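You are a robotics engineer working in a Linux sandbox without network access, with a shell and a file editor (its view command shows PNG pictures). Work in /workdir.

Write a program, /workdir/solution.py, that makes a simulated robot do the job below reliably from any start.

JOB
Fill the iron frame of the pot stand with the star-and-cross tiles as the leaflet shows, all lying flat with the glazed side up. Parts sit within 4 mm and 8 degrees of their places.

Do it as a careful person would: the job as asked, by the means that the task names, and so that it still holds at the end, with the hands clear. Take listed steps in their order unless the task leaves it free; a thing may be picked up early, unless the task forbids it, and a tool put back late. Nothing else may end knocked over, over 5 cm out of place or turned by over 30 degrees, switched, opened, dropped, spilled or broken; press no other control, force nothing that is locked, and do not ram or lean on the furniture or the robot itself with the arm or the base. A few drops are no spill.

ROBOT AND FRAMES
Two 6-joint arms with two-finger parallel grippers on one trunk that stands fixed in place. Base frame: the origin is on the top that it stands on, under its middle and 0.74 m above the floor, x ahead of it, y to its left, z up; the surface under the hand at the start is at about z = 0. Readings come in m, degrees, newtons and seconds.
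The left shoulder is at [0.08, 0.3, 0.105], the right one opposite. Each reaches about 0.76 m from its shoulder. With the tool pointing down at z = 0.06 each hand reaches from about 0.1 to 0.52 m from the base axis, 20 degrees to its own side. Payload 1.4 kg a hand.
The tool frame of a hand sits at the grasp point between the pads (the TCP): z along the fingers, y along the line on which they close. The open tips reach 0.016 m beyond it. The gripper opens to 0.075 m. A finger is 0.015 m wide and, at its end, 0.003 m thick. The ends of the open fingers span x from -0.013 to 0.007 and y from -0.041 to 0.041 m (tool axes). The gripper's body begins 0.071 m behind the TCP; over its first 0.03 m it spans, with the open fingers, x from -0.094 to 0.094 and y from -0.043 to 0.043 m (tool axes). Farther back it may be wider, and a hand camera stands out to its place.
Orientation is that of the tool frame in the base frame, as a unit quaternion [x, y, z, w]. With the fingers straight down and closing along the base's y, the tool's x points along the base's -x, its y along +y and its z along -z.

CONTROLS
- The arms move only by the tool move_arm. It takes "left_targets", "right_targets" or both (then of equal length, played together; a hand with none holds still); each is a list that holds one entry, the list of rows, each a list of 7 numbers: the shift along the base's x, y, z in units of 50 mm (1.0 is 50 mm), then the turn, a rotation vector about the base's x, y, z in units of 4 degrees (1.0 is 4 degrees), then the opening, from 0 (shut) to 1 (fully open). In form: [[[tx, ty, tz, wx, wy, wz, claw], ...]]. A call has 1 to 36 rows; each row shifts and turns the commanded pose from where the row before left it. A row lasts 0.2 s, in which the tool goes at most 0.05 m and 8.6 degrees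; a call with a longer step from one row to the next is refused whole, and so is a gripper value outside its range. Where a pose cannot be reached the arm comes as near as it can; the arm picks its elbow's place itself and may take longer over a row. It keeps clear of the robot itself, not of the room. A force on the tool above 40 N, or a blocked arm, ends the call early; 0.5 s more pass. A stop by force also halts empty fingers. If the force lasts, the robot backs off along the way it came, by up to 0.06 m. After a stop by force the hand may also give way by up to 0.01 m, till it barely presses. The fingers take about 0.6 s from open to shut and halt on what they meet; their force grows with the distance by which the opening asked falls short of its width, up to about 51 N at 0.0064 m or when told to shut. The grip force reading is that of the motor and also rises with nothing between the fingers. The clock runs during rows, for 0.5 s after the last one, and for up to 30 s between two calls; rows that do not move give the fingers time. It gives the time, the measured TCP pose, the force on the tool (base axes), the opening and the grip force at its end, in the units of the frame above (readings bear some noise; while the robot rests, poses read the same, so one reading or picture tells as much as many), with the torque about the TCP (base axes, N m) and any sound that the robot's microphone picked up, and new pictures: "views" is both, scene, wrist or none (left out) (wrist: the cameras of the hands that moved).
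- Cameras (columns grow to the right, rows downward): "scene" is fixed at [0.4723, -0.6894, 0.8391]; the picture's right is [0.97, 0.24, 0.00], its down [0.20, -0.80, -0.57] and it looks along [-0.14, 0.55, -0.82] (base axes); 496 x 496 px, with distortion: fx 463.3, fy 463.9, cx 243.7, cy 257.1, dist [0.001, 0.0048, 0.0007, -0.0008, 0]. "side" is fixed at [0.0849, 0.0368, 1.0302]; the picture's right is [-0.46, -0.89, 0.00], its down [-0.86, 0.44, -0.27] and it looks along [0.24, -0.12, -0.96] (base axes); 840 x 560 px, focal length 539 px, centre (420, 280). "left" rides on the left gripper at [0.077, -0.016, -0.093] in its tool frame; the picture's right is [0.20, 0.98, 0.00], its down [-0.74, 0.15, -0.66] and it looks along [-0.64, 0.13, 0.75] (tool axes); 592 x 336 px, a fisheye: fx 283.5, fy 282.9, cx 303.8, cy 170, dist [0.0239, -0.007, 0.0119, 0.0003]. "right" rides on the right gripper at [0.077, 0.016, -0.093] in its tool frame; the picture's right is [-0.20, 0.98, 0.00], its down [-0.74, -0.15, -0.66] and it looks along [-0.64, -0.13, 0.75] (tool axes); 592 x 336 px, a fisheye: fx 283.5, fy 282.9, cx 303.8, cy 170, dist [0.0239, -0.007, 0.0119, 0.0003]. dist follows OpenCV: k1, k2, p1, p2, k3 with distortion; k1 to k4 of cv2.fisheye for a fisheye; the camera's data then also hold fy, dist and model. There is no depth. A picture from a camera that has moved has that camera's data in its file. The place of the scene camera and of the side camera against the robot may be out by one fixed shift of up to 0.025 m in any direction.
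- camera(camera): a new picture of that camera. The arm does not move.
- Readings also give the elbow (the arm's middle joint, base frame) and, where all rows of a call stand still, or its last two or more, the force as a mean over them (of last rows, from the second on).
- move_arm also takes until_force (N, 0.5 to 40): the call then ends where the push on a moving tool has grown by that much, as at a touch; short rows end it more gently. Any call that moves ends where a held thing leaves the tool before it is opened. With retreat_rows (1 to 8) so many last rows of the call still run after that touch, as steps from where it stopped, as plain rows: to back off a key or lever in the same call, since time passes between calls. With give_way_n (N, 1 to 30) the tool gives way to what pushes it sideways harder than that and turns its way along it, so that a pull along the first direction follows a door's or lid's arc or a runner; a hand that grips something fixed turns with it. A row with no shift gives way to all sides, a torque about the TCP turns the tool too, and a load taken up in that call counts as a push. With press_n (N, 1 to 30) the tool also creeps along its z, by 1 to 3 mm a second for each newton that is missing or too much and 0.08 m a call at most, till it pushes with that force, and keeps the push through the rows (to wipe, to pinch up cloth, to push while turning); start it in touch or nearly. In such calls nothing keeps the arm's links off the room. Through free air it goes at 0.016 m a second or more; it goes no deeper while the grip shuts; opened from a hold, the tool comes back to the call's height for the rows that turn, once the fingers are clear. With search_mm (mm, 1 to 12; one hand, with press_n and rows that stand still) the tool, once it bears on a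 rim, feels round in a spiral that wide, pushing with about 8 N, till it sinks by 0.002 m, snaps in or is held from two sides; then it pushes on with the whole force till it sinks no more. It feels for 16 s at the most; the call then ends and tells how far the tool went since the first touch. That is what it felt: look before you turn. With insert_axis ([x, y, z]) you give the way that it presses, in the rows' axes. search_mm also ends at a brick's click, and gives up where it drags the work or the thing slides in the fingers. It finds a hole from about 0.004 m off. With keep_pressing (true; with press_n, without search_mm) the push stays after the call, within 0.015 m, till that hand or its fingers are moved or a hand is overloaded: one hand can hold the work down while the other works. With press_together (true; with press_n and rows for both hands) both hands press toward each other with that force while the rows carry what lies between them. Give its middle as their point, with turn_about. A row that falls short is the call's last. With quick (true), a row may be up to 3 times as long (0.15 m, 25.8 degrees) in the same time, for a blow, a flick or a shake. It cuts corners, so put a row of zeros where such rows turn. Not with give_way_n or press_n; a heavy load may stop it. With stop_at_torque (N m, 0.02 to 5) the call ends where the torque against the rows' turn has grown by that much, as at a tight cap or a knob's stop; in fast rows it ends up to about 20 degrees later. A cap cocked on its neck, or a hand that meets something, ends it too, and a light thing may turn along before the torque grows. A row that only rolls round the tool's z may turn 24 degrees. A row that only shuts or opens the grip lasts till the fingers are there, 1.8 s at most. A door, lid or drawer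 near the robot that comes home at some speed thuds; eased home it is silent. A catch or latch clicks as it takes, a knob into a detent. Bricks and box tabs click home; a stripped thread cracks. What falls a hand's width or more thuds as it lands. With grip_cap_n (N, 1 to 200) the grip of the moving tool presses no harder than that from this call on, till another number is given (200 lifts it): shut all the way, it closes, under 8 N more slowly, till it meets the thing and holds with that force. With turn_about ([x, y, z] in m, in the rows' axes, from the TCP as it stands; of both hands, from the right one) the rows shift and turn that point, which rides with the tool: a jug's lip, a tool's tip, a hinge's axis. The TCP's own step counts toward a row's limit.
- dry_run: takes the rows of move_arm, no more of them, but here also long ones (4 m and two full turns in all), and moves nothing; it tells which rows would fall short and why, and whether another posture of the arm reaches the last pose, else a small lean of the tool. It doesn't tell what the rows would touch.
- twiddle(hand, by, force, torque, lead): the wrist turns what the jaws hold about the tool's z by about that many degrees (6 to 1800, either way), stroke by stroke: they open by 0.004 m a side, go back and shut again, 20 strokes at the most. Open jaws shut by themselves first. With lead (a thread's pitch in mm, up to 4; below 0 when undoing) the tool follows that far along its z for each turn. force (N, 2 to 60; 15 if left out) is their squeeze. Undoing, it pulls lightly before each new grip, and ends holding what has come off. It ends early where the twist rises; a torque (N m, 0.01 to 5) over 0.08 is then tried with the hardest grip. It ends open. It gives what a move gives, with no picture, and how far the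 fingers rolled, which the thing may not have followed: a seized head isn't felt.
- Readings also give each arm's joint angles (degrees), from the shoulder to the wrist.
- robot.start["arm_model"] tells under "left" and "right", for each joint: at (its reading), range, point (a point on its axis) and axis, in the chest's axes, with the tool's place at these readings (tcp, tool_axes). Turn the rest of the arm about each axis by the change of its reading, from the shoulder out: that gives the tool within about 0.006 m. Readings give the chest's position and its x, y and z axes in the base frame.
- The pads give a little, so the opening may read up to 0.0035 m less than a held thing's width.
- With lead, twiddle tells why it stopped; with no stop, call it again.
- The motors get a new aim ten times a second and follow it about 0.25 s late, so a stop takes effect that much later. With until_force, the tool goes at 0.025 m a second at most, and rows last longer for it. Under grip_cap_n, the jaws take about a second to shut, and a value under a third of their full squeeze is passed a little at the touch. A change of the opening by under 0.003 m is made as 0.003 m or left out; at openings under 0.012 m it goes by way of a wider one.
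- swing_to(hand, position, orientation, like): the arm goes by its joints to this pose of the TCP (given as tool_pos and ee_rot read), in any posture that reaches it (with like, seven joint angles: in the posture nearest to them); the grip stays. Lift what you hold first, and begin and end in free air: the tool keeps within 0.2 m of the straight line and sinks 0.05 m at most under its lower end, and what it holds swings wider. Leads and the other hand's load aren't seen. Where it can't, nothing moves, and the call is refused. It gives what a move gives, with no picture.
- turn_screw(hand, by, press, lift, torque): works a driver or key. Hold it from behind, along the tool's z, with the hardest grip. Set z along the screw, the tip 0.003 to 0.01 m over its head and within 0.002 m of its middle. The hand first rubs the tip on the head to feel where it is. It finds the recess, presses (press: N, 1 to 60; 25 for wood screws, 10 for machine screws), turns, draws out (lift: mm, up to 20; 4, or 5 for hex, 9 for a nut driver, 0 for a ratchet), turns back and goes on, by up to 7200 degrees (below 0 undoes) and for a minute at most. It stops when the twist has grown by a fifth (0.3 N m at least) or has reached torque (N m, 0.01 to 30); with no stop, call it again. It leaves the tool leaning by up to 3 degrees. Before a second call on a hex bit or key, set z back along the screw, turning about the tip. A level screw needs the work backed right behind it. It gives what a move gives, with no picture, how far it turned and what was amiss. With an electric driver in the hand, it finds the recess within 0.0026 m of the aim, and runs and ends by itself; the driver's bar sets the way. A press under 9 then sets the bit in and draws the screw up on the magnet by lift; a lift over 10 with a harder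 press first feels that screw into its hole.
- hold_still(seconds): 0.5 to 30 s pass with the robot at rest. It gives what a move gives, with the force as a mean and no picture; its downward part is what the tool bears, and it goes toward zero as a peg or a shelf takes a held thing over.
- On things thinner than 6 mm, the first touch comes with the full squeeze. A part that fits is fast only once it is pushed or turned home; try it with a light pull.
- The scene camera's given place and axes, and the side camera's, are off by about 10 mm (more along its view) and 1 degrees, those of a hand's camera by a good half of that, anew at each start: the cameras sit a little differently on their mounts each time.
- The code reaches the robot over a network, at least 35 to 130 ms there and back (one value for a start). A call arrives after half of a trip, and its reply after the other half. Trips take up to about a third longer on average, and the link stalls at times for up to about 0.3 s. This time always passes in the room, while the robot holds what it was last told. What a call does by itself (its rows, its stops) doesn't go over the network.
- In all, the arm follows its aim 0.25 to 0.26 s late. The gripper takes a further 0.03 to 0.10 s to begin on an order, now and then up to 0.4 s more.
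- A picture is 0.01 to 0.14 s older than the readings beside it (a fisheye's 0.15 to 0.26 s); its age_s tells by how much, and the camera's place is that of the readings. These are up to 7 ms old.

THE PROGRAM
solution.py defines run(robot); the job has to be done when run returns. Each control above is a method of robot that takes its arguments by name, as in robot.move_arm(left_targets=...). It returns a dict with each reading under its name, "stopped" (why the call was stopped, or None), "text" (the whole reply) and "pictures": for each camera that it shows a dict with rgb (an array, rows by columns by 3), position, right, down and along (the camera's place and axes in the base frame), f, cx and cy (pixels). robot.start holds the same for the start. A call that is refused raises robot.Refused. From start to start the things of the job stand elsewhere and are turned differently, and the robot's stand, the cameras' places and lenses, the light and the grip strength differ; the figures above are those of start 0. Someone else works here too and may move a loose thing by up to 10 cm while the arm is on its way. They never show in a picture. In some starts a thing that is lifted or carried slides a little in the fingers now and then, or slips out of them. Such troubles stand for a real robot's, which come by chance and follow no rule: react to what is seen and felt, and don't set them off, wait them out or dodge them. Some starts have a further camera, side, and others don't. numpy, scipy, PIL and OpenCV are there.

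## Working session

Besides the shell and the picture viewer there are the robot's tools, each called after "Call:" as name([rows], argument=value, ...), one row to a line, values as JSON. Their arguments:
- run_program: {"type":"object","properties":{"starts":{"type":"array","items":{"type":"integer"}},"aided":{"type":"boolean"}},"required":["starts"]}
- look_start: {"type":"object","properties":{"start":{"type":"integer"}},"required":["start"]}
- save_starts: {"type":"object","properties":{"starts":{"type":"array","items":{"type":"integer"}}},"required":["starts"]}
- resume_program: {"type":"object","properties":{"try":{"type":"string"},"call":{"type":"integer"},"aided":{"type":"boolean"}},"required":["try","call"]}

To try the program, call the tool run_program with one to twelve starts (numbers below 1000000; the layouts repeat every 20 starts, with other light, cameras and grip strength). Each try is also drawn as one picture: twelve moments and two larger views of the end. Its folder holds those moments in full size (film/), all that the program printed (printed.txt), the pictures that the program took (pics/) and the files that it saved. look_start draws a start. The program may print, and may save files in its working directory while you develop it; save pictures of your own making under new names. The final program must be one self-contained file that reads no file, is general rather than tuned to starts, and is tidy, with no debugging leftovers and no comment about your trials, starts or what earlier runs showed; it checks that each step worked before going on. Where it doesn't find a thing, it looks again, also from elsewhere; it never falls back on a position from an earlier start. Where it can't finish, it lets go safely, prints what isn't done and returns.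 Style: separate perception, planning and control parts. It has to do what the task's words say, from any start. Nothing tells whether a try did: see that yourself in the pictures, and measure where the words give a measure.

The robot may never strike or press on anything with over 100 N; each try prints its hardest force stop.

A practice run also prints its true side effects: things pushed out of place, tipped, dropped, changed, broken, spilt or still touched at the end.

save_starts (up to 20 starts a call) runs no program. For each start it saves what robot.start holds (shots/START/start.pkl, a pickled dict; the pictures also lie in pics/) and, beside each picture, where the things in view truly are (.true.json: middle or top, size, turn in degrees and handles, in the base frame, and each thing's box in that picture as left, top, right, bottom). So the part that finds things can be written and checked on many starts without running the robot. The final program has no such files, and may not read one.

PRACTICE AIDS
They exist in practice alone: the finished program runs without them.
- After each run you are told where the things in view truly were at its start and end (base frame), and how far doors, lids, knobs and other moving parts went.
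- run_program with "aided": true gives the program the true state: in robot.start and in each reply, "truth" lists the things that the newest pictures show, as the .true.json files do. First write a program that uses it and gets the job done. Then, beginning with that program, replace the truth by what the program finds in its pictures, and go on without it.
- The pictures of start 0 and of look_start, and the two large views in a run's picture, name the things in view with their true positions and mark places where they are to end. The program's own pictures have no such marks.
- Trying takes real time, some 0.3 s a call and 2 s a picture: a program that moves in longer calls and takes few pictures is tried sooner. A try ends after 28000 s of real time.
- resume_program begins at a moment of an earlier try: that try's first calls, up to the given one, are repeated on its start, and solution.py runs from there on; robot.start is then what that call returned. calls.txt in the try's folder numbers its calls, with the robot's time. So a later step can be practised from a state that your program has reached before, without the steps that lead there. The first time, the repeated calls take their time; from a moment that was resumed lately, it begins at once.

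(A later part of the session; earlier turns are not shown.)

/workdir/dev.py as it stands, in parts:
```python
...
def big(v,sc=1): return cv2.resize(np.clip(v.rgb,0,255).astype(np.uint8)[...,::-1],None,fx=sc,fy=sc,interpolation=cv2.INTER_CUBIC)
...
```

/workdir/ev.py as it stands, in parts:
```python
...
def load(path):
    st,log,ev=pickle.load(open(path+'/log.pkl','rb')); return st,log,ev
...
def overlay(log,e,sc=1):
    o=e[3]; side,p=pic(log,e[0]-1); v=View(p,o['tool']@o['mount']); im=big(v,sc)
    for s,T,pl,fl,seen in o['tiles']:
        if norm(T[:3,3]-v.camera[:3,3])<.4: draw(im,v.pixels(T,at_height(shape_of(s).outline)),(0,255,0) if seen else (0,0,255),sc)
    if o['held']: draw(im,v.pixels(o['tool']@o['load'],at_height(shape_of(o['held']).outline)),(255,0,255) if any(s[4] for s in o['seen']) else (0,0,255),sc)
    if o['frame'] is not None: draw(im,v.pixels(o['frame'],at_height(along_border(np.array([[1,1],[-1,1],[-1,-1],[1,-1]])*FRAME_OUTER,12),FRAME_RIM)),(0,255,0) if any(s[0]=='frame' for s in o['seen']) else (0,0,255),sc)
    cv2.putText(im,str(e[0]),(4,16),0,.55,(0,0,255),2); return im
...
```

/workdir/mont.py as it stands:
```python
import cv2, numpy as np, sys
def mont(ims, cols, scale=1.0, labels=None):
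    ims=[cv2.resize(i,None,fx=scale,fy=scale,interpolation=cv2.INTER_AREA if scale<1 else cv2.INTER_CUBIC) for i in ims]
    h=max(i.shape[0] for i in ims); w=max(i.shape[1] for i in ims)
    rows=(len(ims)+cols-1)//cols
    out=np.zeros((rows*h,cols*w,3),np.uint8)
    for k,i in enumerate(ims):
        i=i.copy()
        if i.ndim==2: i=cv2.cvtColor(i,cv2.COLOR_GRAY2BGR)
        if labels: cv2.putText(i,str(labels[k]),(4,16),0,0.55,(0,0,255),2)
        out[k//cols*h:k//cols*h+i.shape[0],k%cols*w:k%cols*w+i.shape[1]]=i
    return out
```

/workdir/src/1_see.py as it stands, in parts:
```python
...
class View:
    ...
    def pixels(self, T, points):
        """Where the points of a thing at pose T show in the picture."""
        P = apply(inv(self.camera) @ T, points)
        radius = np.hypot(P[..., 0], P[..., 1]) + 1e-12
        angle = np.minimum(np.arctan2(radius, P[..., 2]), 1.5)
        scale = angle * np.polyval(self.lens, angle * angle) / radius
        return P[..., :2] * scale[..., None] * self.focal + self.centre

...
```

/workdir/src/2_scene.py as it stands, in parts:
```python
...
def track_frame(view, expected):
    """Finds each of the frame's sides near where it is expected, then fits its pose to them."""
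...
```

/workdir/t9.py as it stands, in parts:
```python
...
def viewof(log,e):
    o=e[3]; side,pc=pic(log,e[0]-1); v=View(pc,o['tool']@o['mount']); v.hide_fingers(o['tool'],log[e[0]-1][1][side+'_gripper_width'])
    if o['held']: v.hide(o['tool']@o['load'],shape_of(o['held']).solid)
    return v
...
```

```bash
cd /workdir && cat src/3_plan.py src/4_hand.py
```

```text
# =============================================================================
# Planning
# =============================================================================

TIP = 16 * MM               # the fingertips lie this far beyond the TCP
BITE = 6.5 * MM             # how far the fingertips reach down a tile's side
LIFT = 30 * MM              # how high a tile is carried above its resting height
BODY = np.array([[x, y, -0.071] for x in (-0.094, 0.094) for y in (-0.043, 0.043)])


class Chain:
    """Closed-form kinematics of an arm: a turntable, three parallel joints, yaw and roll."""

    def __init__(self, model, chest):
        used = [i for i, (low, high) in enumerate(model['range']) if high > low]
        points, axes = np.array(model['point'])[used] + chest, np.array(model['axis'])[used]
        R = Rotation.from_matrix(np.array(model['tool_axes']).T).as_matrix()
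        tcp = np.array(model['tcp']) + chest
        wrist = points[5] + axes[5] * ((points[4] - points[5]) @ axes[5])
        self.base = np.r_[points[0, :2], points[1, 2]]
        self.shoulder = norm(points[1] - self.base)
        self.links = norm([points[2] - points[1], points[3] - points[2], wrist - points[3]], axis=1)
        self.offset = R.T @ (tcp - wrist)
        q = self.joints(pose(R, tcp))
        across = turn(2, q[0])[:, 1]
        own = [(0, 0, 1), across, across, across, (turn(2, q[0]) @ turn(1, q[1:4].sum()))[:, 0], R[:, 2]]
        sense = np.sign((own * axes).sum(1))[:, None]
        travel = np.radians(model['range'])[used] - np.radians(model['at'])[used, None]
        self.low, self.high = np.sort(q[:, None] + sense * travel).T
        self.low[2] = max(self.low[2], 12 * DEG)

    def tool(self, q):
        pitch = np.cumsum(q[1:4])
        r, z = self.shoulder + np.sin(pitch) @ self.links, np.cos(pitch) @ self.links
        R = turn(2, q[0]) @ turn(1, pitch[2]) @ turn(0, q[4]) @ turn(2, q[5])
        return pose(R, self.base + (r * np.cos(q[0]), r * np.sin(q[0]), z) + R @ self.offset)

    def joints(self, T):
        """Joint angles for a tool pose or an array of them; out of reach, the elbow is straight."""
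        R = T[..., :3, :3]
        x, y, z = np.moveaxis(T[..., :3, 3] - R @ self.offset - self.base, -1, 0)
        heading = np.arctan2(y, x)
        M = turn(2, -heading) @ R
        pitch = np.arctan2(M[..., 0, 2], M[..., 2, 2]) % (2 * np.pi)
        yaw, roll = -np.arcsin(np.clip(M[..., 1, 2], -1, 1)), np.arctan2(M[..., 1, 0], M[..., 1, 1])
        upper, fore, wrist = self.links
        r, z = np.hypot(x, y) - self.shoulder - wrist * np.sin(pitch), z - wrist * np.cos(pitch)
        elbow = np.arccos(np.clip((r * r + z * z - upper ** 2 - fore ** 2) / (2 * upper * fore), -1, 1))
        lift = np.arctan2(r, z) - np.arctan2(fore * np.sin(elbow), upper + fore * np.cos(elbow))
        return np.stack([heading, lift, elbow, pitch - lift - elbow, yaw, roll], -1)

    def margin(self, q):
        return np.minimum(q - self.low, self.high - q).min(-1)

    def path(self, start, end, step, turn_step):
        """Joint angles on an even way between two sets, with the TCP's height changing linearly."""
        A, B = self.tool(start), self.tool(end)
        length = max(norm(B[:3, 3] - A[:3, 3]), 0.45 * abs(end[0] - start[0]))
        count = int(np.ceil(max(length / step, np.abs(end - start).max() / turn_step, 1)))
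        way = []
        for share in np.arange(1, count + 1) / count:
            T = self.tool(start + share * (end - start))
            T[2, 3] = A[2, 3] + share * (B[2, 3] - A[2, 3])
            way.append(self.joints(T))
        return np.array(way)


class Grip:
    """A way to hold a tile: the tool's pose in the tile's frame, and the width held."""

    def __init__(self, x, y, quarters, lean, width, cost):
        self.tool = downward(x, y, -BITE, quarters * np.pi / 2, lean) @ level(z=-TIP)
        self.crosswise = quarters % 2 == 1
        self.width = width
        self.cost = cost + 2 * abs(lean)

    def squared(self, load):
        """A tile's pose in the tool frame, with its held sides lying flat on the fingers."""
        nominal = inv(self.tool)
        slide = untwist(load @ self.tool)
        pivot = twist(slide * (1, 0, 1, 0, 1, 0))
        return pivot @ nominal

    def fingertips(self, gap):
        """Points round both fingertips in the tile's frame, standing this far off the tile."""
        ys = [side * (self.width / 2 + off) for side in (1, -1) for off in (0, gap + 4 * MM)]
        return apply(self.tool, at_height(grid(np.array([-11, -2, 7]) * MM, ys).reshape(-1, 2), TIP))


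def grips_of(name):
    """Grips across a tile's parallel sides, clear of its inner corners.

    With the tile's bulk on the camera's side of the fingers it stays in sight.
    """
    root, rim = PITCH / 2 * (1 - 0.5 ** 0.5) - JOINT, PITCH / 2 * 0.5 ** 0.5 - JOINT
    narrow, off = root - JOINT, (root + JOINT) / 2
    grips = []
    for lean in np.radians([0, 8, 16, 24, -8, -16]):
        near = root + 9.2 * MM + BITE * np.tan(max(lean, 0))
        far = root + 8.8 * MM + BITE * np.tan(41 * DEG - lean)
        options = {
            'corner': [(near, off, 0, narrow, 0), (off, near, 1, narrow, 0),
                       (far, off, 2, narrow, 1.6), (off, far, 3, narrow, 1.6)],
            'edge': [(0, near, 1, 2 * root, 0), (near, off, 0, narrow, 0.3),
                     (-near, off, 2, narrow, 0.3), (0, far, 3, 2 * root, 1)],
            'cross': [(near, 0, 0, 2 * root, 0)],
            'star': [(near + 0.3 * MM, 0, 0, 2 * rim, 0)],
        }[name]
        grips += [Grip(x, y, quarters, lean, width, cost) for x, y, quarters, width, cost in options]
    return grips


GRIPS = {name: grips_of(name) for name in SYMMETRY}


def equivalents(shape):
    count = SYMMETRY[shape.name]
    return np.array([level(yaw=2 * np.pi * k / count) for k in range(count)])


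def reach_costs(hand, scene, shape, poses):
    """The cost of holding a tile at each pose, indexed by pose, equivalent turn and grip."""
    grips = GRIPS[shape.name]
    tools = poses[:, None, None] @ equivalents(shape)[:, None] @ np.array([g.tool for g in grips])
    margin = np.min([hand.chain.margin(hand.chain.joints(hand.read_pose(raised(tools, height))))
                     for height in (0, LIFT + 5 * MM)], 0)
    cost = np.where(margin > 3.5 * DEG, 6 * np.maximum(0, 14 * DEG - margin), np.inf)
    # The leaflet stands right behind the work and leans away from it.
    corners = apply(scene.frame, at_height(grid(*[(-FRAME_OUTER, FRAME_OUTER)] * 2)))
    foot = np.maximum(corners[..., 0].max() + 10 * MM, poses[:, 0, 3] + 45 * MM)[:, None, None]
    body = tools[..., :3, :3] @ BODY.T + tools[..., :3, 3:]
    overhang = (body[..., 0, :] - 0.6 * body[..., 2, :]).max(-1) - foot
    return cost + 100 * np.maximum(0, overhang + 10 * MM)


def finger_room(scene, tile, T, grip):
    """How far the fingertips stay from other tiles and the frame's walls at this grip."""
    tips = apply(T, grip.fingertips(3 * MM))
    room = [np.inf]
    for other in scene.tiles:
        B = scene.pose_of(other)
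        if other is not tile and norm(B[:2, 3] - T[:2, 3]) < 0.11:
            local = apply(inv(B), tips)
            room.append(np.maximum(-depth_in(other.shape.outline, local[:, :2]), local[:, 2]).min())
    out = np.abs(apply(inv(scene.frame), tips)[:, :2]).max(1)
    room.append(np.max([out - FRAME_OUTER, FRAME_INNER - out, tips[:, 2] - FRAME_RIM], 0).min())
    return min(room)


def pick_costs(hand, scene, tile):
    """The cost of picking a tile up, indexed by equivalent turn and grip."""
    T = scene.pose_of(tile)
    costs = reach_costs(hand, scene, tile.shape, T[None])[0] + [g.cost for g in GRIPS[tile.shape.name]]
    for k, g in np.argwhere(np.isfinite(costs)):
        room = finger_room(scene, tile, T @ equivalents(tile.shape)[k], GRIPS[tile.shape.name][g])
        costs[k, g] += 1000 * max(0, 3 * MM - room)
    return costs


class Move:
    """One hand takes a tile with a grip, either to a place in the frame or to a resting spot."""

    def __init__(self, cost, hand, tile, grip, pick_turn, place=None, spot=None):
        self.cost, self.hand, self.tile, self.grip = cost, hand, tile, grip
        self.pick_turn, self.place, self.spot = pick_turn, place, spot


def direct_move(hand, scene, tile, place):
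    """The best way to carry a tile straight to a place; its cost is infinite if there is none."""
    pick = pick_costs(hand, scene, tile)
    lay = reach_costs(hand, scene, tile.shape, (scene.frame @ place)[None])[0]
    total = pick.min(0) + lay.min(0)
    g = total.argmin()
    return Move(total[g], hand, tile, GRIPS[tile.shape.name][g],
                equivalents(tile.shape)[pick[:, g].argmin()], place=place)


def best_assignment(hands, scene, tiles, open_places):
    """Pairs tiles with places so that few need setting down on the way; returns the first move."""
    detour = 6.0
    moves = [[min((direct_move(hand, scene, tile, place) for hand in hands), key=lambda m: m.cost)
              for place in open_places] for tile in tiles]
    count = min(len(tiles), len(open_places))
    pairings = [[moves[t][p] for t, p in zip(chosen, order)]
                for chosen in itertools.combinations(range(len(tiles)), count)
                for order in itertools.permutations(range(len(open_places)), count)]
    pairing = min(pairings, key=lambda ms: sum(min(m.cost, detour) for m in ms))
    move = min(pairing, key=lambda m: min(m.cost, detour) + 3 * m.tile.failures)
    return move, move.cost < detour


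def relay_move(hand, hands, scene, tile, place, spots, spare_room):
    """The best way to set a tile down at one of the spots, so that it can be laid from there."""
    shape, grips = tile.shape, GRIPS[tile.shape.name]
    yaws = np.arange(0, 360 / SYMMETRY[shape.name], 15) * DEG
    poses = np.array([level(x, y, LAID_TOP, yaw) @ level(*-shape.middle) for x, y in spots for yaw in yaws])
    pick = pick_costs(hand, scene, tile)
    first = pick.min(0) + reach_costs(hand, scene, shape, poses).min(1)
    second = np.min([(reach_costs(other, scene, shape, poses).min(1) + [g.cost for g in grips]
                      + reach_costs(other, scene, shape, (scene.frame @ place)[None])[0].min(0)).min(1)
                     for other in hands], 0)
    tight = 50 * np.repeat(np.maximum(0, 15 * MM - spare_room), len(yaws))
    total = first + (2 * second + tight)[:, None]
    s, g = np.unravel_index(total.argmin(), total.shape)
    return Move(total[s, g], hand, tile, grips[g], equivalents(shape)[pick[:, g].argmin()], spot=poses[s])


def easiest_turn(hand, scene, T):
    """Of the turns that map the held tile onto itself, the one easiest to reach at pose T."""
    shape = hand.held.shape
    costs = reach_costs(hand, scene, shape, T[None])[0, :, GRIPS[shape.name].index(hand.grip)]
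    return equivalents(shape)[costs.argmin()]


def home_direction(shape, place):
    """The way in the frame along which a tile is pushed home: outward, making room for the next."""
    return np.zeros(3) if shape.name == 'cross' else np.r_[np.sign(place[:2, 3].round(4)), 0]


def entry_pose(scene, shape, place):
    """The pose near a place at which a tile drops in with the most room, and that room."""
    wish = place[:3, 3] - (3.5 * MM if shape.name in ('corner', 'edge') else 0) * home_direction(shape, place)
    cell = 0.25 * MM
    steps = np.arange(-220, 221) * cell
    taken = (np.abs(grid(steps, steps) + wish[:2]).max(-1) > FRAME_INNER).astype(np.uint8)
    for tile in scene.laid():
        corners = (apply(tile.T, at_height(tile.shape.outline))[:, :2] - wish[:2] - steps[0]) / cell
        cv2.fillPoly(taken, [np.round(corners * 16).astype(np.int32)], 1, shift=4)
    room = (cv2.distanceTransform(1 - taken, cv2.DIST_L2, cv2.DIST_MASK_PRECISE)
            - cv2.distanceTransform(taken, cv2.DIST_L2, cv2.DIST_MASK_PRECISE)) * cell
    shifts = grid(*[np.arange(-12, 13) * cell] * 2).reshape(-1, 2)
    options = []
    for yaw in np.arange(-2, 2.1, 0.5) * DEG:
        border = along_border(shape.outline, 3) @ turn(2, yaw_of(place) + yaw)[:2, :2].T
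        gaps = np.minimum(sample(room, (border + shifts[:, None] - steps[0]) / cell), 4 * MM)
        soft_least = -0.3 * MM * np.log(np.exp(-gaps / (0.3 * MM)).mean(1))
        score = soft_least - 0.15 * norm(shifts, axis=1) - 6 * MM * abs(yaw)
        k = score.argmax()
        options.append((score[k], gaps[k].min(), yaw, k))
    _, least, yaw, k = max(options)
    return level(*(wish[:2] + shifts[k]), LAID_TOP, yaw_of(place) + yaw), least


def misplacement(tile):
    """How a laid tile lies against its place: shift of its middle and turn, in the frame's axes."""
    shift = apply(tile.T, tile.shape.middle) - apply(tile.place, tile.shape.middle)
    return shift, wrap(yaw_of(tile.T) - yaw_of(tile.place), 2 * np.pi / SYMMETRY[tile.shape.name])


# =============================================================================
# Control: one arm
# =============================================================================

ROW_SHIFT, ROW_TURN = 50 * MM, 4 * DEG      # units of move_arm's rows
FULL_OPENING = 75 * MM
FREE_AIR = 50 * MM          # with its TCP above this the hand touches nothing
JOINT_JITTER = np.radians([0.2, 0.15, 0.15, 0.08, 0.08, 0.08])
JOINT_SETS = [list(s) for n in range(7) for s in itertools.combinations(range(6), n)]


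class Interrupted(Exception):
    """A move ended early: the hand met something, or lost what it held."""


class Hand:
    """An arm with its gripper and camera. Poses given to it are true poses, as seen."""

    def __init__(self, robot, side):
        self.robot, self.side = robot, side
        self.chain = Chain(robot.start['arm_model'][side], np.array(robot.start['chest position']))
        self.mount = MOUNTS[side]
        # How far the true tool is off its reading: height, and tilt about the arm's two level axes.
        self.error = np.zeros(3)
        self.doubt = np.diag(spread(0, 0, 5, 3, 3, 0)[2:5] ** 2)
        # How far each joint stays behind its command, going down and going up.
        self.lag = np.outer((-1, 1), np.radians([0.35, 0.8, 0.8, 0.5, 0.45, 0.55]))
        self.held = self.grip = self.load = None
        self.take(robot.start)
        self.command, self.claw = self.read, self.opening
        self.last_viewed = self.read

    def take(self, reply):
        self.reply = reply
        self.read = pose(Rotation.from_quat(reply[self.side + '_ee_rot']).as_matrix(),
                         reply[self.side + '_tool_pos'])
        self.q = self.chain.joints(self.read)
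        self.opening = reply[self.side + '_gripper_width']

    def true_pose(self, T, error):
        heading = turn(2, self.chain.joints(T)[..., 0])
        tilt = heading @ Rotation.from_rotvec([error[1], error[2], 0]).as_matrix() @ np.swapaxes(heading, -1, -2)
        T = raised(T, error[0])
        T[..., :3, :3] = tilt @ T[..., :3, :3]
        return T

    def read_pose(self, T):
        """The reading that the tool has at true pose T."""
        return self.true_pose(T, -self.error)

    @property
    def tool(self):
        return self.true_pose(self.read, self.error)

    def play(self, way, claw=None, views='none'):
        """Sends joint angles as rows of tool poses."""
        self.claw = self.claw if claw is None else min(claw, FULL_OPENING)
        rows, at = [], self.command
        for q in way:
            goal = self.chain.tool(np.clip(q, self.chain.low + 0.5 * DEG, self.chain.high - 0.5 * DEG))
            d = difference(at, goal)
            parts = int(max(norm(d[:3]) / (48 * MM), norm(d[3:]) / (8.3 * DEG))) + 1
            rows += [[*(d[:3] / ROW_SHIFT / parts), *(d[3:] / ROW_TURN / parts), self.claw / FULL_OPENING]] * parts
            at = goal
        rows = np.array(rows, float).tolist()
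        for first in range(0, len(rows), 36):
            self.take(self.robot.move_arm(**{self.side + '_targets': [rows[first:first + 36]]},
                                          views=views if first + 36 >= len(rows) else 'none'))
            fell_short = any(key.startswith(self.side + ' hand out of reach') for key in self.reply)
            if self.reply['stopped'] or fell_short:
                reason = self.reply['stopped'] or 'the arm fell short'
                self.resume()
                raise Interrupted(reason)
        self.command = at

    def resume(self):
        """After a move that ended early, commands the very pose that the arm is in."""
        self.command = self.read
        try:
            self.take(self.robot.swing_to(
                hand=self.side, position=self.reply[self.side + '_tool_pos'],
                orientation=self.reply[self.side + '_ee_rot'], like=self.reply[self.side + '_joint angles']))
        except self.robot.Refused:
            pass

    def wait(self, rows, claw=None, views='none'):
        self.play([self.chain.joints(self.command)] * rows, claw, views)

    def travel(self, *poses, claw=None, step=22 * MM):
        """Goes through poses in free air, commanding ahead of each joint by its lag."""
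        way, at = [], self.q
        lead = self.chain.joints(self.command) - at
        for T in poses:
            goal = np.clip(self.chain.joints(self.read_pose(T)), self.chain.low, self.chain.high)
            for q in self.chain.path(at, goal, step, 6.5 * DEG):
                lead = np.clip(lead + 4 * (q - at), *self.lag)
                way.append(q + lead)
                at = q
        before = self.q
        self.play(way + way[-1:], claw)
        if self.read[2, 3] < FREE_AIR:
            return
        if np.abs(self.q - at).max() > 3 * DEG:
            self.resume()
            raise Interrupted('the arm did not get where it was sent')
        for sense in (0, 1):
            pulled = (lead == self.lag[sense]) & (np.abs(self.q - before) > DEG)
            found = np.clip(way[-1] - self.q - self.lag[sense], -0.6 * DEG, 0.6 * DEG)
            self.lag[sense] += 0.3 * pulled * found

    def miss(self, T):
        """How far the work's point (the held tile's foot, or the fingertips) is from tool pose T."""
        work = level(z=TIP)
        if self.held:
            work = self.load @ level(*self.held.shape.middle[:2], -THICKNESS)
        return difference(self.tool @ work, T @ work), work

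    def nudge(self, T, tolerance):
        """One correction toward T, by those joints whose move gains more than their jitter loses."""
        miss, work = self.miss(T)
        here = self.chain.tool(self.q) @ work
        _, J = jacobian(lambda d: difference(here, self.chain.tool(self.q + d) @ work), 6)
        J, miss = J / tolerance[:, None], miss / tolerance
        options = []
        for joints in JOINT_SETS:
            d = np.zeros(6)
            d[joints] = np.linalg.lstsq(J[:, joints], miss, rcond=None)[0]
            options.append((norm(miss - J @ d) ** 2 + ((J * JOINT_JITTER)[:, joints] ** 2).sum(), tuple(d)))
        d = np.array(min(options)[1])
        lead = self.chain.joints(self.command) - self.q
        spare = 0.12 * DEG
        lead = np.where(d > 0, np.clip(lead, self.lag[1] - spare, self.lag[1] + DEG), lead)
        lead = np.where(d < 0, np.clip(lead, self.lag[0] - DEG, self.lag[0] + spare), lead)
        aim = self.q + d + lead
        while norm(difference(self.read, self.chain.tool(aim))[3:]) > 3.4 * DEG:
            aim = self.q + 0.9 * (aim - self.q)
        self.play([aim] * 2)

    def settle(self, T, tolerance, tries=6):
        """Corrects until the readings are within tolerance of T. Returns whether they got there."""
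        for _ in range(tries):
            if np.all(np.abs(self.miss(T)[0]) < tolerance):
                return True
            self.nudge(T, tolerance)
        return bool(np.all(np.abs(self.miss(T)[0]) < tolerance))

    def relax(self):
        """Takes the strain off the joints by commanding where they are."""
        self.play([np.clip(self.chain.joints(self.command), *(self.q + 0.6 * self.lag))])

    def view(self):
        """A fresh picture from this hand's camera."""
        self.wait(1, views='wrist')
        d = difference(self.last_viewed, self.read)
        way = min(1.0, 0.15 + norm(d[:3]) / 0.15 + norm(d[3:]) / 1.5)
        self.doubt = self.doubt + np.diag((way * spread(0, 0, 2.5, 0.8, 0.8, 0)[2:5]) ** 2)
        self.last_viewed = self.read
        view = View(self.reply['pictures'][self.side], self.tool @ self.mount)
        view.hide_fingers(self.tool, self.opening)
        return view
```

```bash
cd /workdir && cat src/5_job.py; cat devwrap.py build.sh dev.py ev.py sub.py t9.py
```

```text
# =============================================================================
# Control: the job
# =============================================================================

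LOOSE_AIM = spread(1.0, 1.0, 1.2, 1.5, 1.5, 1.0)
FINE_AIM = spread(0.35, 0.35, 0.7, 1.2, 1.2, 0.4)
CRUISE = LAID_TOP + LIFT + TIP - BITE       # the TCP's least height on the way
LOOK_HEIGHT = 0.125
# Viewpoints of the right hand as (distance, heading in degrees) from its shoulder; the left mirrors them.
VIEWPOINTS = ((0.32, -40), (0.32, -8), (0.32, 25), (0.32, 52), (0.42, 45), (0.42, 20), (0.42, -8),
              (0.42, -35), (0.21, -40), (0.21, 5), (0.21, 50))


class Setback(Exception):
    """A step did not work out; the job looks again and plans anew."""


class Job:
    def __init__(self, robot):
        self.right, self.left = self.hands = Hand(robot, 'right'), Hand(robot, 'left')
        self.scene = Scene()
        self.busy = None

    # ---- looking round ----

    def viewpoint(self, hand, distance, degrees):
        heading = degrees * DEG * (1 if hand is self.right else -1)
        x, y = hand.chain.base[:2] + distance * np.array([np.cos(heading), np.sin(heading)])
        return downward(x, y, LOOK_HEIGHT, heading, (10 if distance > 0.35 else 0) * DEG)

    def park(self, hand):
        self.go(hand, self.viewpoint(hand, 0.28, -5))

    def use(self, hand):
        """Sends the other hand out of the way."""
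        if self.busy not in (None, hand):
            other, self.busy = self.busy, None
            self.park(other)
        self.busy = hand

    def go(self, hand, T, claw=None):
        """Rises first if need be, crosses over and comes down on T."""
        for _ in range(3):
            if hand.tool[2, 3] < CRUISE - 8 * MM:
                hand.travel(raised(hand.tool, CRUISE - hand.tool[2, 3]), step=10 * MM)
        if hand.tool[2, 3] < CRUISE - 12 * MM:
            raise Interrupted('the hand does not rise')
        over = [raised(T, CRUISE - T[2, 3])] if T[2, 3] < CRUISE - 4 * MM else []
        hand.travel(*over, T, claw=claw)

    def calibrate(self, hand):
        """Finds how the camera sits on the hand, from a picture of its fingers before a bright ground."""
        best = 0.0
        for distance, degrees in VIEWPOINTS[:4] if hand is self.right else VIEWPOINTS[2::-1]:
            self.go(hand, self.viewpoint(hand, distance, degrees), FULL_OPENING)
            hand.wait(1, views='wrist')
            mount, share = fit_mount(hand.reply['pictures'][hand.side], hand.side, hand.opening)
            if share > best:
                hand.mount, best = mount, share
            if best > 0.85:
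                break

    def missing(self, sorts):
        return self.scene.frame is None or any(
            sum(tile.sort == sort for tile in self.scene.tiles) < len(LEAFLET[sort]) for sort in sorts)

    def survey(self):
        """Each hand calibrates its camera and looks over its side of the table."""
        sorts = list(LEAFLET)
        for hand, wanted, order in ((self.left, sorts[2:], (2, 3, 4, 5, 10, 1)),
                                    (self.right, sorts[:2], (0, 1, 2, 5, 6, 7, 8, 9, 3, 4))):
            self.use(hand)
            self.calibrate(hand)
            for k in order:
                self.go(hand, self.viewpoint(hand, *VIEWPOINTS[k]))
                self.scene.discover(hand, on_trays=True)
                lacking = any(len(self.scene.loose(sort)) < len(LEAFLET[sort]) for sort in wanted)
                if not lacking and (hand is self.left or self.scene.frame is not None):
                    break

    def search(self, sort, near):
        """Looks for a missing tile or the frame, first close to where it was, then everywhere."""
        looks = [(hand, self.viewpoint(hand, *point)) for hand in self.hands for point in VIEWPOINTS]
        looks.sort(key=lambda look: norm(apply(look[1], np.array([0.02, 0, 0.11]))[:2] - near[:2])
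                   + (0.06 if look[0] is not self.busy else 0))
        for hand, T in looks:
            self.use(hand)
            self.go(hand, T, FULL_OPENING)
            seen = self.scene.discover(hand, on_trays=False)
            if ('frame' in seen) if sort is None else not self.missing([sort]):
                return True
        return False

    # ---- picking up ----

    def see(self, hand, tile):
        """Looks at a tile that is about to be picked up; forgets it if it is not there."""
        if tile not in self.scene.observe(hand, tile):
            self.scene.tiles.remove(tile)
            self.last_lost = self.scene.pose_of(tile)[:3, 3]
            raise Setback(f'the {tile.sort} tile is not where it was')

    def pick(self, move):
        hand, tile, grip, scene = move.hand, move.tile, move.grip, self.scene

        def goal(height=0.0):
            return raised(scene.pose_of(tile) @ move.pick_turn @ grip.tool, height)

        self.use(hand)
        self.go(hand, goal(LIFT), FULL_OPENING)
        self.see(hand, tile)
        hover = BITE + 5 * MM
        hand.travel(goal(hover))
        for _ in range(4):
            hand.settle(goal(hover), LOOSE_AIM, 3)
            self.see(hand, tile)
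            if np.all(np.abs(hand.miss(goal(hover))[0]) < spread(3, 3, 3, 3, 3, 3)):
                break
        hand.wait(2, claw=grip.width + 16 * MM)
        hand.travel(goal(1.5 * MM), step=4 * MM)
        for _ in range(3):
            hand.settle(goal(), LOOSE_AIM * 0.7, 4)
            scene.observe(hand, tile)
            if np.all(np.abs(hand.miss(goal())[0]) < spread(1.5, 1.5, 1.3, 2.5, 2.5, 2.5)):
                break
        load = inv(hand.tool) @ scene.pose_of(tile) @ move.pick_turn
        hand.wait(4, claw=0)
        if abs(hand.opening - grip.width) > 5 * MM:
            self.let_go(hand, grip)
            raise Setback(f'the fingers did not close on the {tile.sort} tile as planned')
        scene.tiles.remove(tile)
        hand.held, hand.grip, hand.load, tile.place = tile, grip, load, None
        hand.travel(raised(hand.tool, LIFT), step=10 * MM)
        self.see_held(hand)

    def see_held(self, hand):
        seen = self.scene.observe(hand)
        if hand.opening < hand.grip.width - 6 * MM:
            raise Interrupted('the fingers are empty')
        return seen

    def let_go(self, hand, grip):
        """Opens the fingers a little and draws them straight up."""
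        hand.relax()
        hand.held = None
        hand.wait(2, claw=grip.width + 8 * MM)
        above = raised(hand.tool, CRUISE - hand.tool[2, 3])
        hand.travel(above, step=6 * MM)
        hand.wait(2, claw=FULL_OPENING)

    # ---- putting down ----

    def tool_for(self, hand, T, height=0.0):
        """The tool pose that brings the held tile to a height above pose T."""
        return raised(T, height) @ inv(hand.load)

    def set_down(self, move):
        """Rests the held tile at a free spot, to be picked up in another way."""
        hand, tile = move.hand, move.tile
        spot = move.spot @ easiest_turn(hand, self.scene, move.spot)
        self.go(hand, self.tool_for(hand, spot, LIFT))
        self.see_held(hand)
        hand.travel(self.tool_for(hand, spot, 3 * MM), step=8 * MM)
        hand.travel(self.tool_for(hand, spot, -TRAY_FLOOR - MM), step=2.5 * MM)
        rest = hand.tool @ hand.load
        tile.T, tile.on_tray, tile.flat = levelled(rest, rest[2, 3]), False, True
        self.scene.tiles.append(tile)
        self.let_go(hand, hand.grip)
        self.see(hand, tile)

    def see_frame(self, hand):
        if 'frame' not in self.see_held(hand):
            raise Setback('the frame is not where it was')

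    def lay(self, move):
        hand, tile, scene = move.hand, move.tile, self.scene
        shape = tile.shape
        spin = easiest_turn(hand, scene, scene.frame @ move.place)
        entry = entry_pose(scene, shape, move.place)[0]

        def goal(local, height):
            return self.tool_for(hand, scene.frame @ local @ spin, height)

        self.go(hand, goal(entry, LIFT))
        self.see_frame(hand)
        above = THICKNESS + 2.5 * MM
        aim = LOOSE_AIM if shape.name in ('corner', 'edge') else FINE_AIM
        hand.travel(goal(entry, above + 2 * MM), step=5 * MM)
        for attempt in range(6):
            for _ in range(6):
                hand.settle(goal(entry, above), aim, 4)
                self.see_frame(hand)
                entry, room = entry_pose(scene, shape, move.place)
                if np.all(np.abs(hand.miss(goal(entry, above))[0]) < 1.7 * aim):
                    break
            for height in THICKNESS + np.array([0.7, -1.2, -3.5]) * MM:
                hand.settle(goal(entry, height), aim, 3)
            self.see_frame(hand)
            foot = (inv(scene.frame) @ hand.tool @ hand.load @ level(*shape.middle))[2, 3] - THICKNESS
            if foot < LAID_TOP - 1.8 * MM:
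                break
            hand.travel(goal(entry, above + 2 * MM), step=5 * MM)
            self.see_frame(hand)
        else:
            raise Setback(f'the {tile.sort} tile does not go into its place')
        bite = -apply(inv(hand.load), np.array([[6.5 * MM, 0, TIP], [-6.5 * MM, 0, TIP]]))[:, 2].min()
        seat = bite + 2 * MM - (LAID_TOP - FRAME_RIM if shape.name in ('corner', 'edge') else 0)
        hand.travel(goal(entry, seat + MM), step=2 * MM)
        hand.settle(goal(entry, seat), LOOSE_AIM, 2)
        push = home_direction(shape, move.place)
        if push.any():
            home = level(*(push * (1.2 if shape.name == 'star' else 2.5) * MM)) @ move.place
            hand.travel(goal(home, seat), step=1.5 * MM)
            hand.settle(goal(home, seat), LOOSE_AIM * 0.6, 2)
        self.see_held(hand)
        tile.place, tile.flat = move.place, True
        tile.T = levelled(inv(scene.frame) @ hand.tool @ hand.load, LAID_TOP)
        scene.tiles.append(tile)
        self.let_go(hand, hand.grip)
        self.see(hand, tile)

    # ---- the whole ----

    def plan_relay(self, tile, place):
        """Looks for bare ground at which the tile can change hands or be gripped anew."""
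        hand = min(self.hands, key=lambda h: pick_costs(h, self.scene, tile).min() + (h is self.left) * 0.5)
        looks = (3, 4, 10) if tile.T[1, 3] > self.scene.frame[1, 3] else (0, 1, 8, 9)
        for k in looks:
            self.use(hand)
            self.go(hand, self.viewpoint(hand, *VIEWPOINTS[k]), FULL_OPENING)
            self.scene.observe(hand)
            spots, spare = self.scene.free_spots(hand.view(), tile.shape.radius + 6 * MM)
            if len(spots):
                move = relay_move(hand, self.hands, self.scene, tile, place, spots, spare)
                if np.isfinite(move.cost):
                    return move
        raise Setback(f'no way to reach the {tile.sort} tile')

    def open_places(self, sort):
        return [p for p in LEAFLET[sort] if not any(tile.place is p for tile in self.scene.tiles)]

    def step(self, sort):
        """Brings one tile of a sort into the frame, or nearer to it."""
        if self.missing([sort]):
            self.search(sort, self.last_lost)
        tiles = self.scene.loose(sort)
        if not tiles:
            raise Setback(f'no {sort} tile in sight')
        move, direct = best_assignment(self.hands, self.scene, tiles, self.open_places(sort))
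        if not direct:
            move = self.plan_relay(move.tile, move.place)
        self.pick(move)
        if direct:
            self.lay(move)
        else:
            self.set_down(move)

    def run(self):
        self.last_lost = np.array([0.35, 0.0, 0.0])
        self.survey()
        for sort in LEAFLET:
            for _ in range(len(LEAFLET[sort]) + 4):
                if not self.open_places(sort):
                    break
                try:
                    self.step(sort)
                except (Setback, Interrupted) as trouble:
                    print('Setback:', trouble)
                    hand = self.busy
                    if hand.held:
                        self.last_lost = hand.tool[:3, 3]
                        if hand.opening > 4 * MM:
                            return
                        hand.held = None
        self.park(self.busy)


def run(robot):
    Job(robot).run()


# ---- development logging ----
import pickle, time, traceback, sys
_run = run
class _Robot:
    def __init__(s, r): s.r = r; s.start = r.start; s.Refused = r.Refused; s.log = []; s.t = 0; s.npic = 0
    def swing_to(s, **kw): return s.move_arm('swing_to', **kw)
    def move_arm(s, name='move_arm', **kw):
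        rep = getattr(s.r, name)(**kw); s.t = rep['time']; _STATE['truth'] = rep.get('truth') or _STATE.get('truth')
        keep = dict(rep); keep['pictures'] = {k: dict(p, rgb=cv2.imencode('.png', p['rgb'])[1]) for k, p in rep.get('pictures', {}).items()}
        s.log.append((kw, keep)); return rep
_STATE = {'events': []}
def _note(*a):
    r = _STATE['robot']; _STATE['events'].append((len(r.log), r.t) + a)
def _wrap(cls, name, after=None):
    f = getattr(cls, name)
    def g(self, *a, **k):
        if after is None:
            _note('call', name, ' '.join(str(getattr(x, 'side', '')) + (' %s %s lean%.0f cost%.1f' % (x.hand.side, x.tile.sort, np.degrees(np.arccos(-x.grip.tool[2, 2])), x.cost) if isinstance(x, Move) else '') for x in a))
        out = f(self, *a, **k)
        if after: after(self, out, *a)
        return out
    setattr(cls, name, g)
def _obs(sc, seen, hand, *a):
    _note('obs', dict(side=hand.side, tool=hand.tool, mount=hand.mount, error=hand.error.copy(), frame=sc.frame, load=hand.load if hand.held else None,
        held=hand.held.sort if hand.held else None, lag=hand.lag.copy(), caller=sys._getframe(2).f_code.co_name,
        tiles=[(t.sort, sc.pose_of(t), t.place, t.flat, t in seen) for t in sc.tiles],
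        seen=[(t if t == 'frame' else t.sort, s.T, s.quality, s.seen, t is hand.held) for t, s in seen.items()]))
def _settle(h, ok, T, tol, *a): _note('settle', ok, h.miss(T)[0])
for _n in ('survey', 'search', 'pick', 'lay', 'set_down', 'let_go', 'plan_relay', 'park', 'tamp', 'finish', 'inspect', 'turn_over', 'recover'):
    if hasattr(Job, _n): _wrap(Job, _n)
_wrap(Scene, 'observe', _obs); _wrap(Scene, 'discover', _obs); _wrap(Hand, 'settle', _settle)
def run(robot):
    r = _STATE['robot'] = _Robot(robot)
    try: _run(r)
    except Exception: traceback.print_exc(file=sys.stdout)
    finally:
        pickle.dump((robot.start, r.log, _STATE['events']), open('log.pkl', 'wb')); print('calls', len(r.log), 'time', r.t)
#!/bin/bash
cd /workdir; cat src/[0-9]*.py > solution.py; [ "$1" = final ] || cat devwrap.py >> solution.py; python -c "import ast;ast.parse(open('solution.py').read())"; wc -l solution.py
import pickle,time,glob,json,sys
for _f in sorted(glob.glob('/workdir/src/[0-9]*.py')): exec(compile(open(_f).read(),_f,'exec'))
from mont import mont
np.set_printoptions(precision=2,suppress=True,linewidth=200)
def draw(im,uv,col=(0,0,255),sc=1,closed=True):
    cv2.polylines(im,[np.round(((uv+.5)*sc-.5)*16).astype(np.int32)],closed,col,1,cv2.LINE_AA,4)
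def big(v,sc=1): return cv2.resize(np.clip(v.rgb,0,255).astype(np.uint8)[...,::-1],None,fx=sc,fy=sc,interpolation=cv2.INTER_CUBIC)
def truth_pose(t):
    if 'tray' in t['name'] or 'leaflet' in t['name']: return None,None
    if 'frame' in t['name']: return 'frame',level(*t['centre'][:2],0,np.radians(t['yaw'])+np.pi/2)
    s=t['name'][:-5]; T=level(*t['centre'][:2],t['foot_top_z'][1],np.radians(t['yaw'])); o=shape_of(s).outline
    return s,T@level(*-(o.min(0)+o.max(0))/2)
def toolpose(rep,side): return pose(Rotation.from_quat(rep[side+'_ee_rot']).as_matrix(),rep[side+'_tool_pos'])
from dev import *
def load(path):
    st,log,ev=pickle.load(open(path+'/log.pkl','rb')); return st,log,ev
def pic(log,i):
    side,p=list(log[i][1]['pictures'].items())[0]; return side,dict(p,rgb=cv2.imdecode(p['rgb'],1))
def overlay(log,e,sc=1):
    o=e[3]; side,p=pic(log,e[0]-1); v=View(p,o['tool']@o['mount']); im=big(v,sc)
    for s,T,pl,fl,seen in o['tiles']:
        if norm(T[:3,3]-v.camera[:3,3])<.4: draw(im,v.pixels(T,at_height(shape_of(s).outline)),(0,255,0) if seen else (0,0,255),sc)
    if o['held']: draw(im,v.pixels(o['tool']@o['load'],at_height(shape_of(o['held']).outline)),(255,0,255) if any(s[4] for s in o['seen']) else (0,0,255),sc)
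    if o['frame'] is not None: draw(im,v.pixels(o['frame'],at_height(along_border(np.array([[1,1],[-1,1],[-1,-1],[1,-1]])*FRAME_OUTER,12),FRAME_RIM)),(0,255,0) if any(s[0]=='frame' for s in o['seen']) else (0,0,255),sc)
    cv2.putText(im,str(e[0]),(4,16),0,.55,(0,0,255),2); return im
def short(s): return s if s=='frame' else s[0]+s.split()[1][:2]
def show(path,a=0,b=1e9,settle=False):
    st,log,ev=load(path)
    for e in ev:
        if not a<=e[0]<=b: continue
        if e[2]=='call': print(e[0],'%.0fs'%e[1],'==',*e[3:])
        elif e[2]=='settle':
            if settle: print(e[0],'   settle',e[3],(e[4]*[1e3,1e3,1e3,57,57,57]).round(1))
        else:
            o=e[3]; print(e[0],' ',o['caller'],o['side'][0],(o['tool'][:3,3]*1e3).round(1),'err',(o['error']*[1e3,57,57]).round(1),' '.join('%s%s%.2f/%.1f'%(short(s[0]),'*'*s[4],s[2],s[3]) for s in o['seen']),
              '' if o['load'] is None else 'load %s w%.1f'%((o['load'][:3,3]*1e3).round(1),log[e[0]-1][1][o['side']+'_gripper_width']*1e3))
    for i,(kw,r) in enumerate(log):
        if r['stopped'] and a<=i<=b: print(i+1,'stopped',r['stopped'])
def sheet(path,idx,cols=3,sc=1,raw=False):
    st,log,ev=load(path); ims=[(big(View(pic(log,e[0]-1)[1],np.eye(4)),sc) if raw else overlay(log,e,sc))[:int(290*sc)] for e in ev if e[2]=='obs' and e[0] in idx]; cv2.imwrite('v/a.png',mont(ims,cols))
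if __name__=='__main__':
    p='runs/'+sys.argv[1]
    if sys.argv[2:3]==['pic']: sheet(p,[int(x) for x in sys.argv[3].split(',')],*[int(x) for x in sys.argv[4:]])
    else: show(p,*[int(x) for x in sys.argv[2:]])
def sub(f,a,b,n=1):
    import glob; f=glob.glob('/workdir/src/%s*.py'%f)[0]
    s=open(f).read(); assert a in s,(f,a); open(f,'w').write(s.replace(a,b) if n==0 else s.replace(a,b,n))
def between(f,a,b,new):
    import glob; f=glob.glob('/workdir/src/%s*.py'%f)[0]
    s=open(f).read(); i=s.index(a); j=s.index(b,i); open(f,'w').write(s[:i]+new+s[j:])
from ev import *
def viewof(log,e):
    o=e[3]; side,pc=pic(log,e[0]-1); v=View(pc,o['tool']@o['mount']); v.hide_fingers(o['tool'],log[e[0]-1][1][side+'_gripper_width'])
    if o['held']: v.hide(o['tool']@o['load'],shape_of(o['held']).solid)
    return v
if __name__=='__main__':
  rng=np.random.default_rng(0)
  for p in sys.argv[1:]:
    st,log,ev=load('runs/'+p); out=[]
    for e in ev:
        if e[2]!='obs' or e[3]['frame'] is None or norm(e[3]['frame'][:3,3]-e[3]['tool'][:3,3])>.17: continue
        v=viewof(log,e); F=e[3]['frame']; t0=time.time(); f=track_frame(v,F); dt=time.time()-t0; d=detect_frame(v); n=0; c0=v.camera
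        if f:
            for k in range(6):
                v.camera=moved(c0,spread(5,5,2,1,1,2)*rng.normal(size=6)); g=track_frame(v,F)
                n+=0 if g is None else 1 if norm((inv(v.camera)@g.T)[:3,3]-(inv(c0)@f.T)[:3,3])<.0015 else 100
        out.append('%d:%s'%(e[0],'--' if f is None else '%.2f/%.1f/%d%s'%(f.quality,f.seen,n,'D' if d else '')))
    print(p,'%.2fs'%dt,' '.join(out))
```

```bash
cd /workdir && ls runs && python t9.py 006_start14 006_start7 006_start2 005_start2 && cat > t10.py <<'E'
from t9 import *
ims=[]
for p,i in (('006_start14',55),('006_start7',136),('006_start7',23)):
    st,log,ev=load('runs/'+p)
    e=[e for e in ev if e[2]=='obs' and e[0]==i][0]
    ims.append(overlay(log,e,2)[:600])
cv2.imwrite('v/a.png',mont(ims,1))
E
python t10.py
```

```text
002_start1
003_start1
004_start14
004_start2
004_start5
004_start6
005_start2
006_start14
006_start2
006_start7
006_start14 0.03s 21:0.98/0.5/6D 31:0.94/0.7/6D 55:--
006_start7 0.03s 21:1.00/0.8/6D 23:1.00/0.5/6 45:0.97/0.7/6D 49:0.97/0.7/6D 59:0.99/0.7/6D 66:0.97/0.7/6D 71:0.98/0.8/6D 89:1.00/0.7/6D 91:1.00/0.7/6D 98:0.98/0.7/6D 105:1.00/0.7/6D 110:0.97/0.8/6D 136:--
006_start2 0.04s 15:1.00/0.7/6D 17:1.00/0.4/6 46:1.00/0.6/6D
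005_start2 0.02s 15:1.00/0.7/6D 17:1.00/0.4/6 40:1.00/0.6/5D 44:1.00/0.6/5D 50:1.00/0.6/5D 57:1.00/0.6/5D 61:1.00/0.8/6D
```

View /workdir/v/a.png

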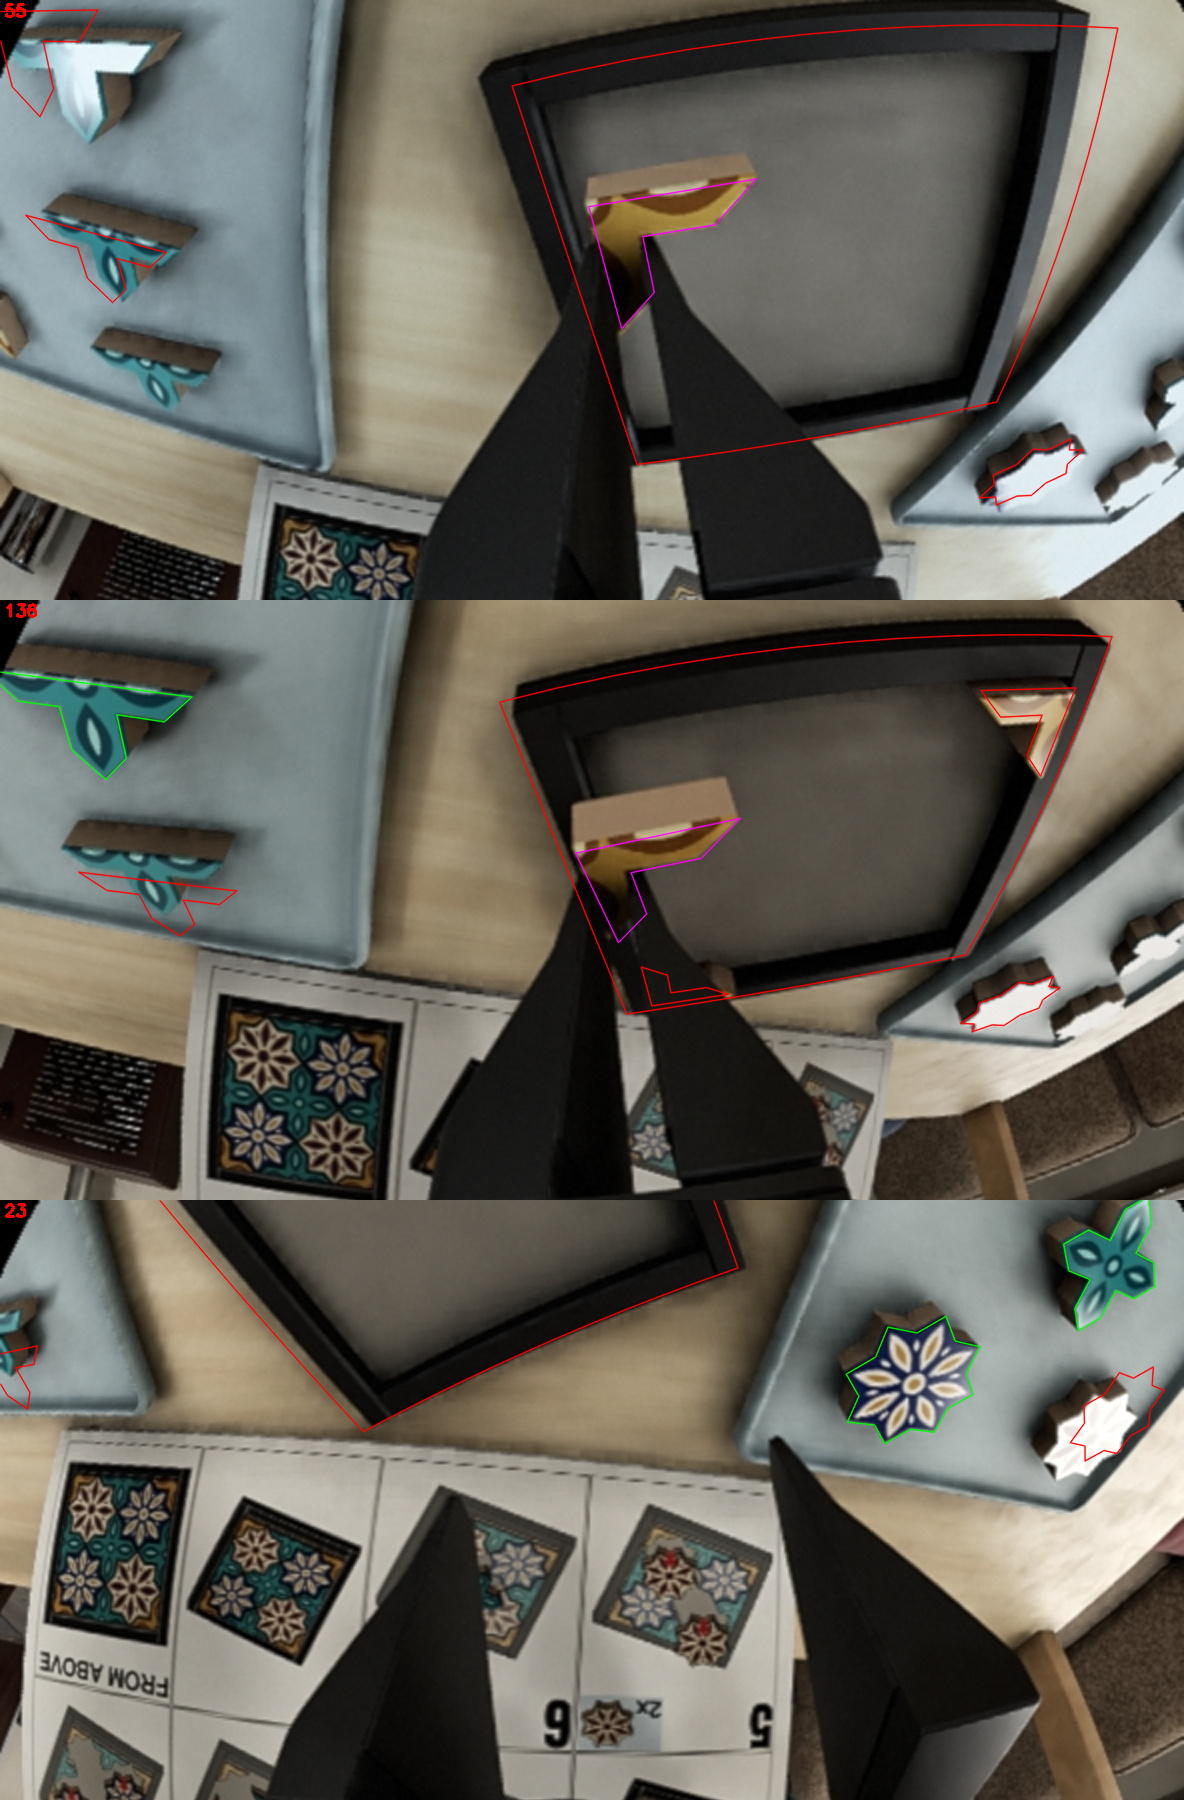

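```bash
cd /workdir && cat > t10.py <<'E'
from t9 import *
import dev
ims=[]
_f=dev.fit_dark_border
rec={}
def spy(view,T,sigma,points,ahead,reaches,**k):
    out=_f(view,T,sigma,points,ahead,reaches,**k); rec.update(T0=T,T=out[0],points=points,out=out); return out
dev.fit_dark_border=spy
_e=dev.fit_edges
def spy2(view,T,start,sigma,points,hits,normals,scale):
    out=_e(view,T,start,sigma,points,hits,normals,scale); rec.setdefault('h',[]).append((hits,out[2])); return out
dev.fit_edges=spy2
for a in sys.argv[1:]:
    p,i=a.split(':'); i=int(i)
    st,log,ev=load('runs/'+p); rec.clear()
    e=[e for e in ev if e[2]=='obs' and e[0]==i][0]
    v=viewof(log,e); f=track_frame(v,e[3]['frame']); im=big(v,2); im[cv2.resize(v.clear,None,fx=2,fy=2)<.5]//=2
    print(a,f,rec['out'][2:])
    for u in v.pixels(rec['T'],rec['points']): cv2.circle(im,tuple(np.round(u*2+.5).astype(int)),1,(255,255,0),-1)
    for u in rec['h'][0][0]: cv2.circle(im,tuple(np.round(u*2+.5).astype(int)),1,(255,0,255),-1)
    for u,m in zip(*rec['h'][-1]): cv2.circle(im,tuple(np.round(u*2+.5).astype(int)),3,(0,255,0) if abs(m)<.8 else (0,0,255),1)
    ims.append(im[:600])
cv2.imwrite('v/a.png',mont(ims,1))
E
python t10.py 006_start14:55 006_start7:136
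```

```text
006_start14:55 None (np.int64(75), np.int64(92))
006_start7:136 None (np.int64(98), np.int64(119))
```

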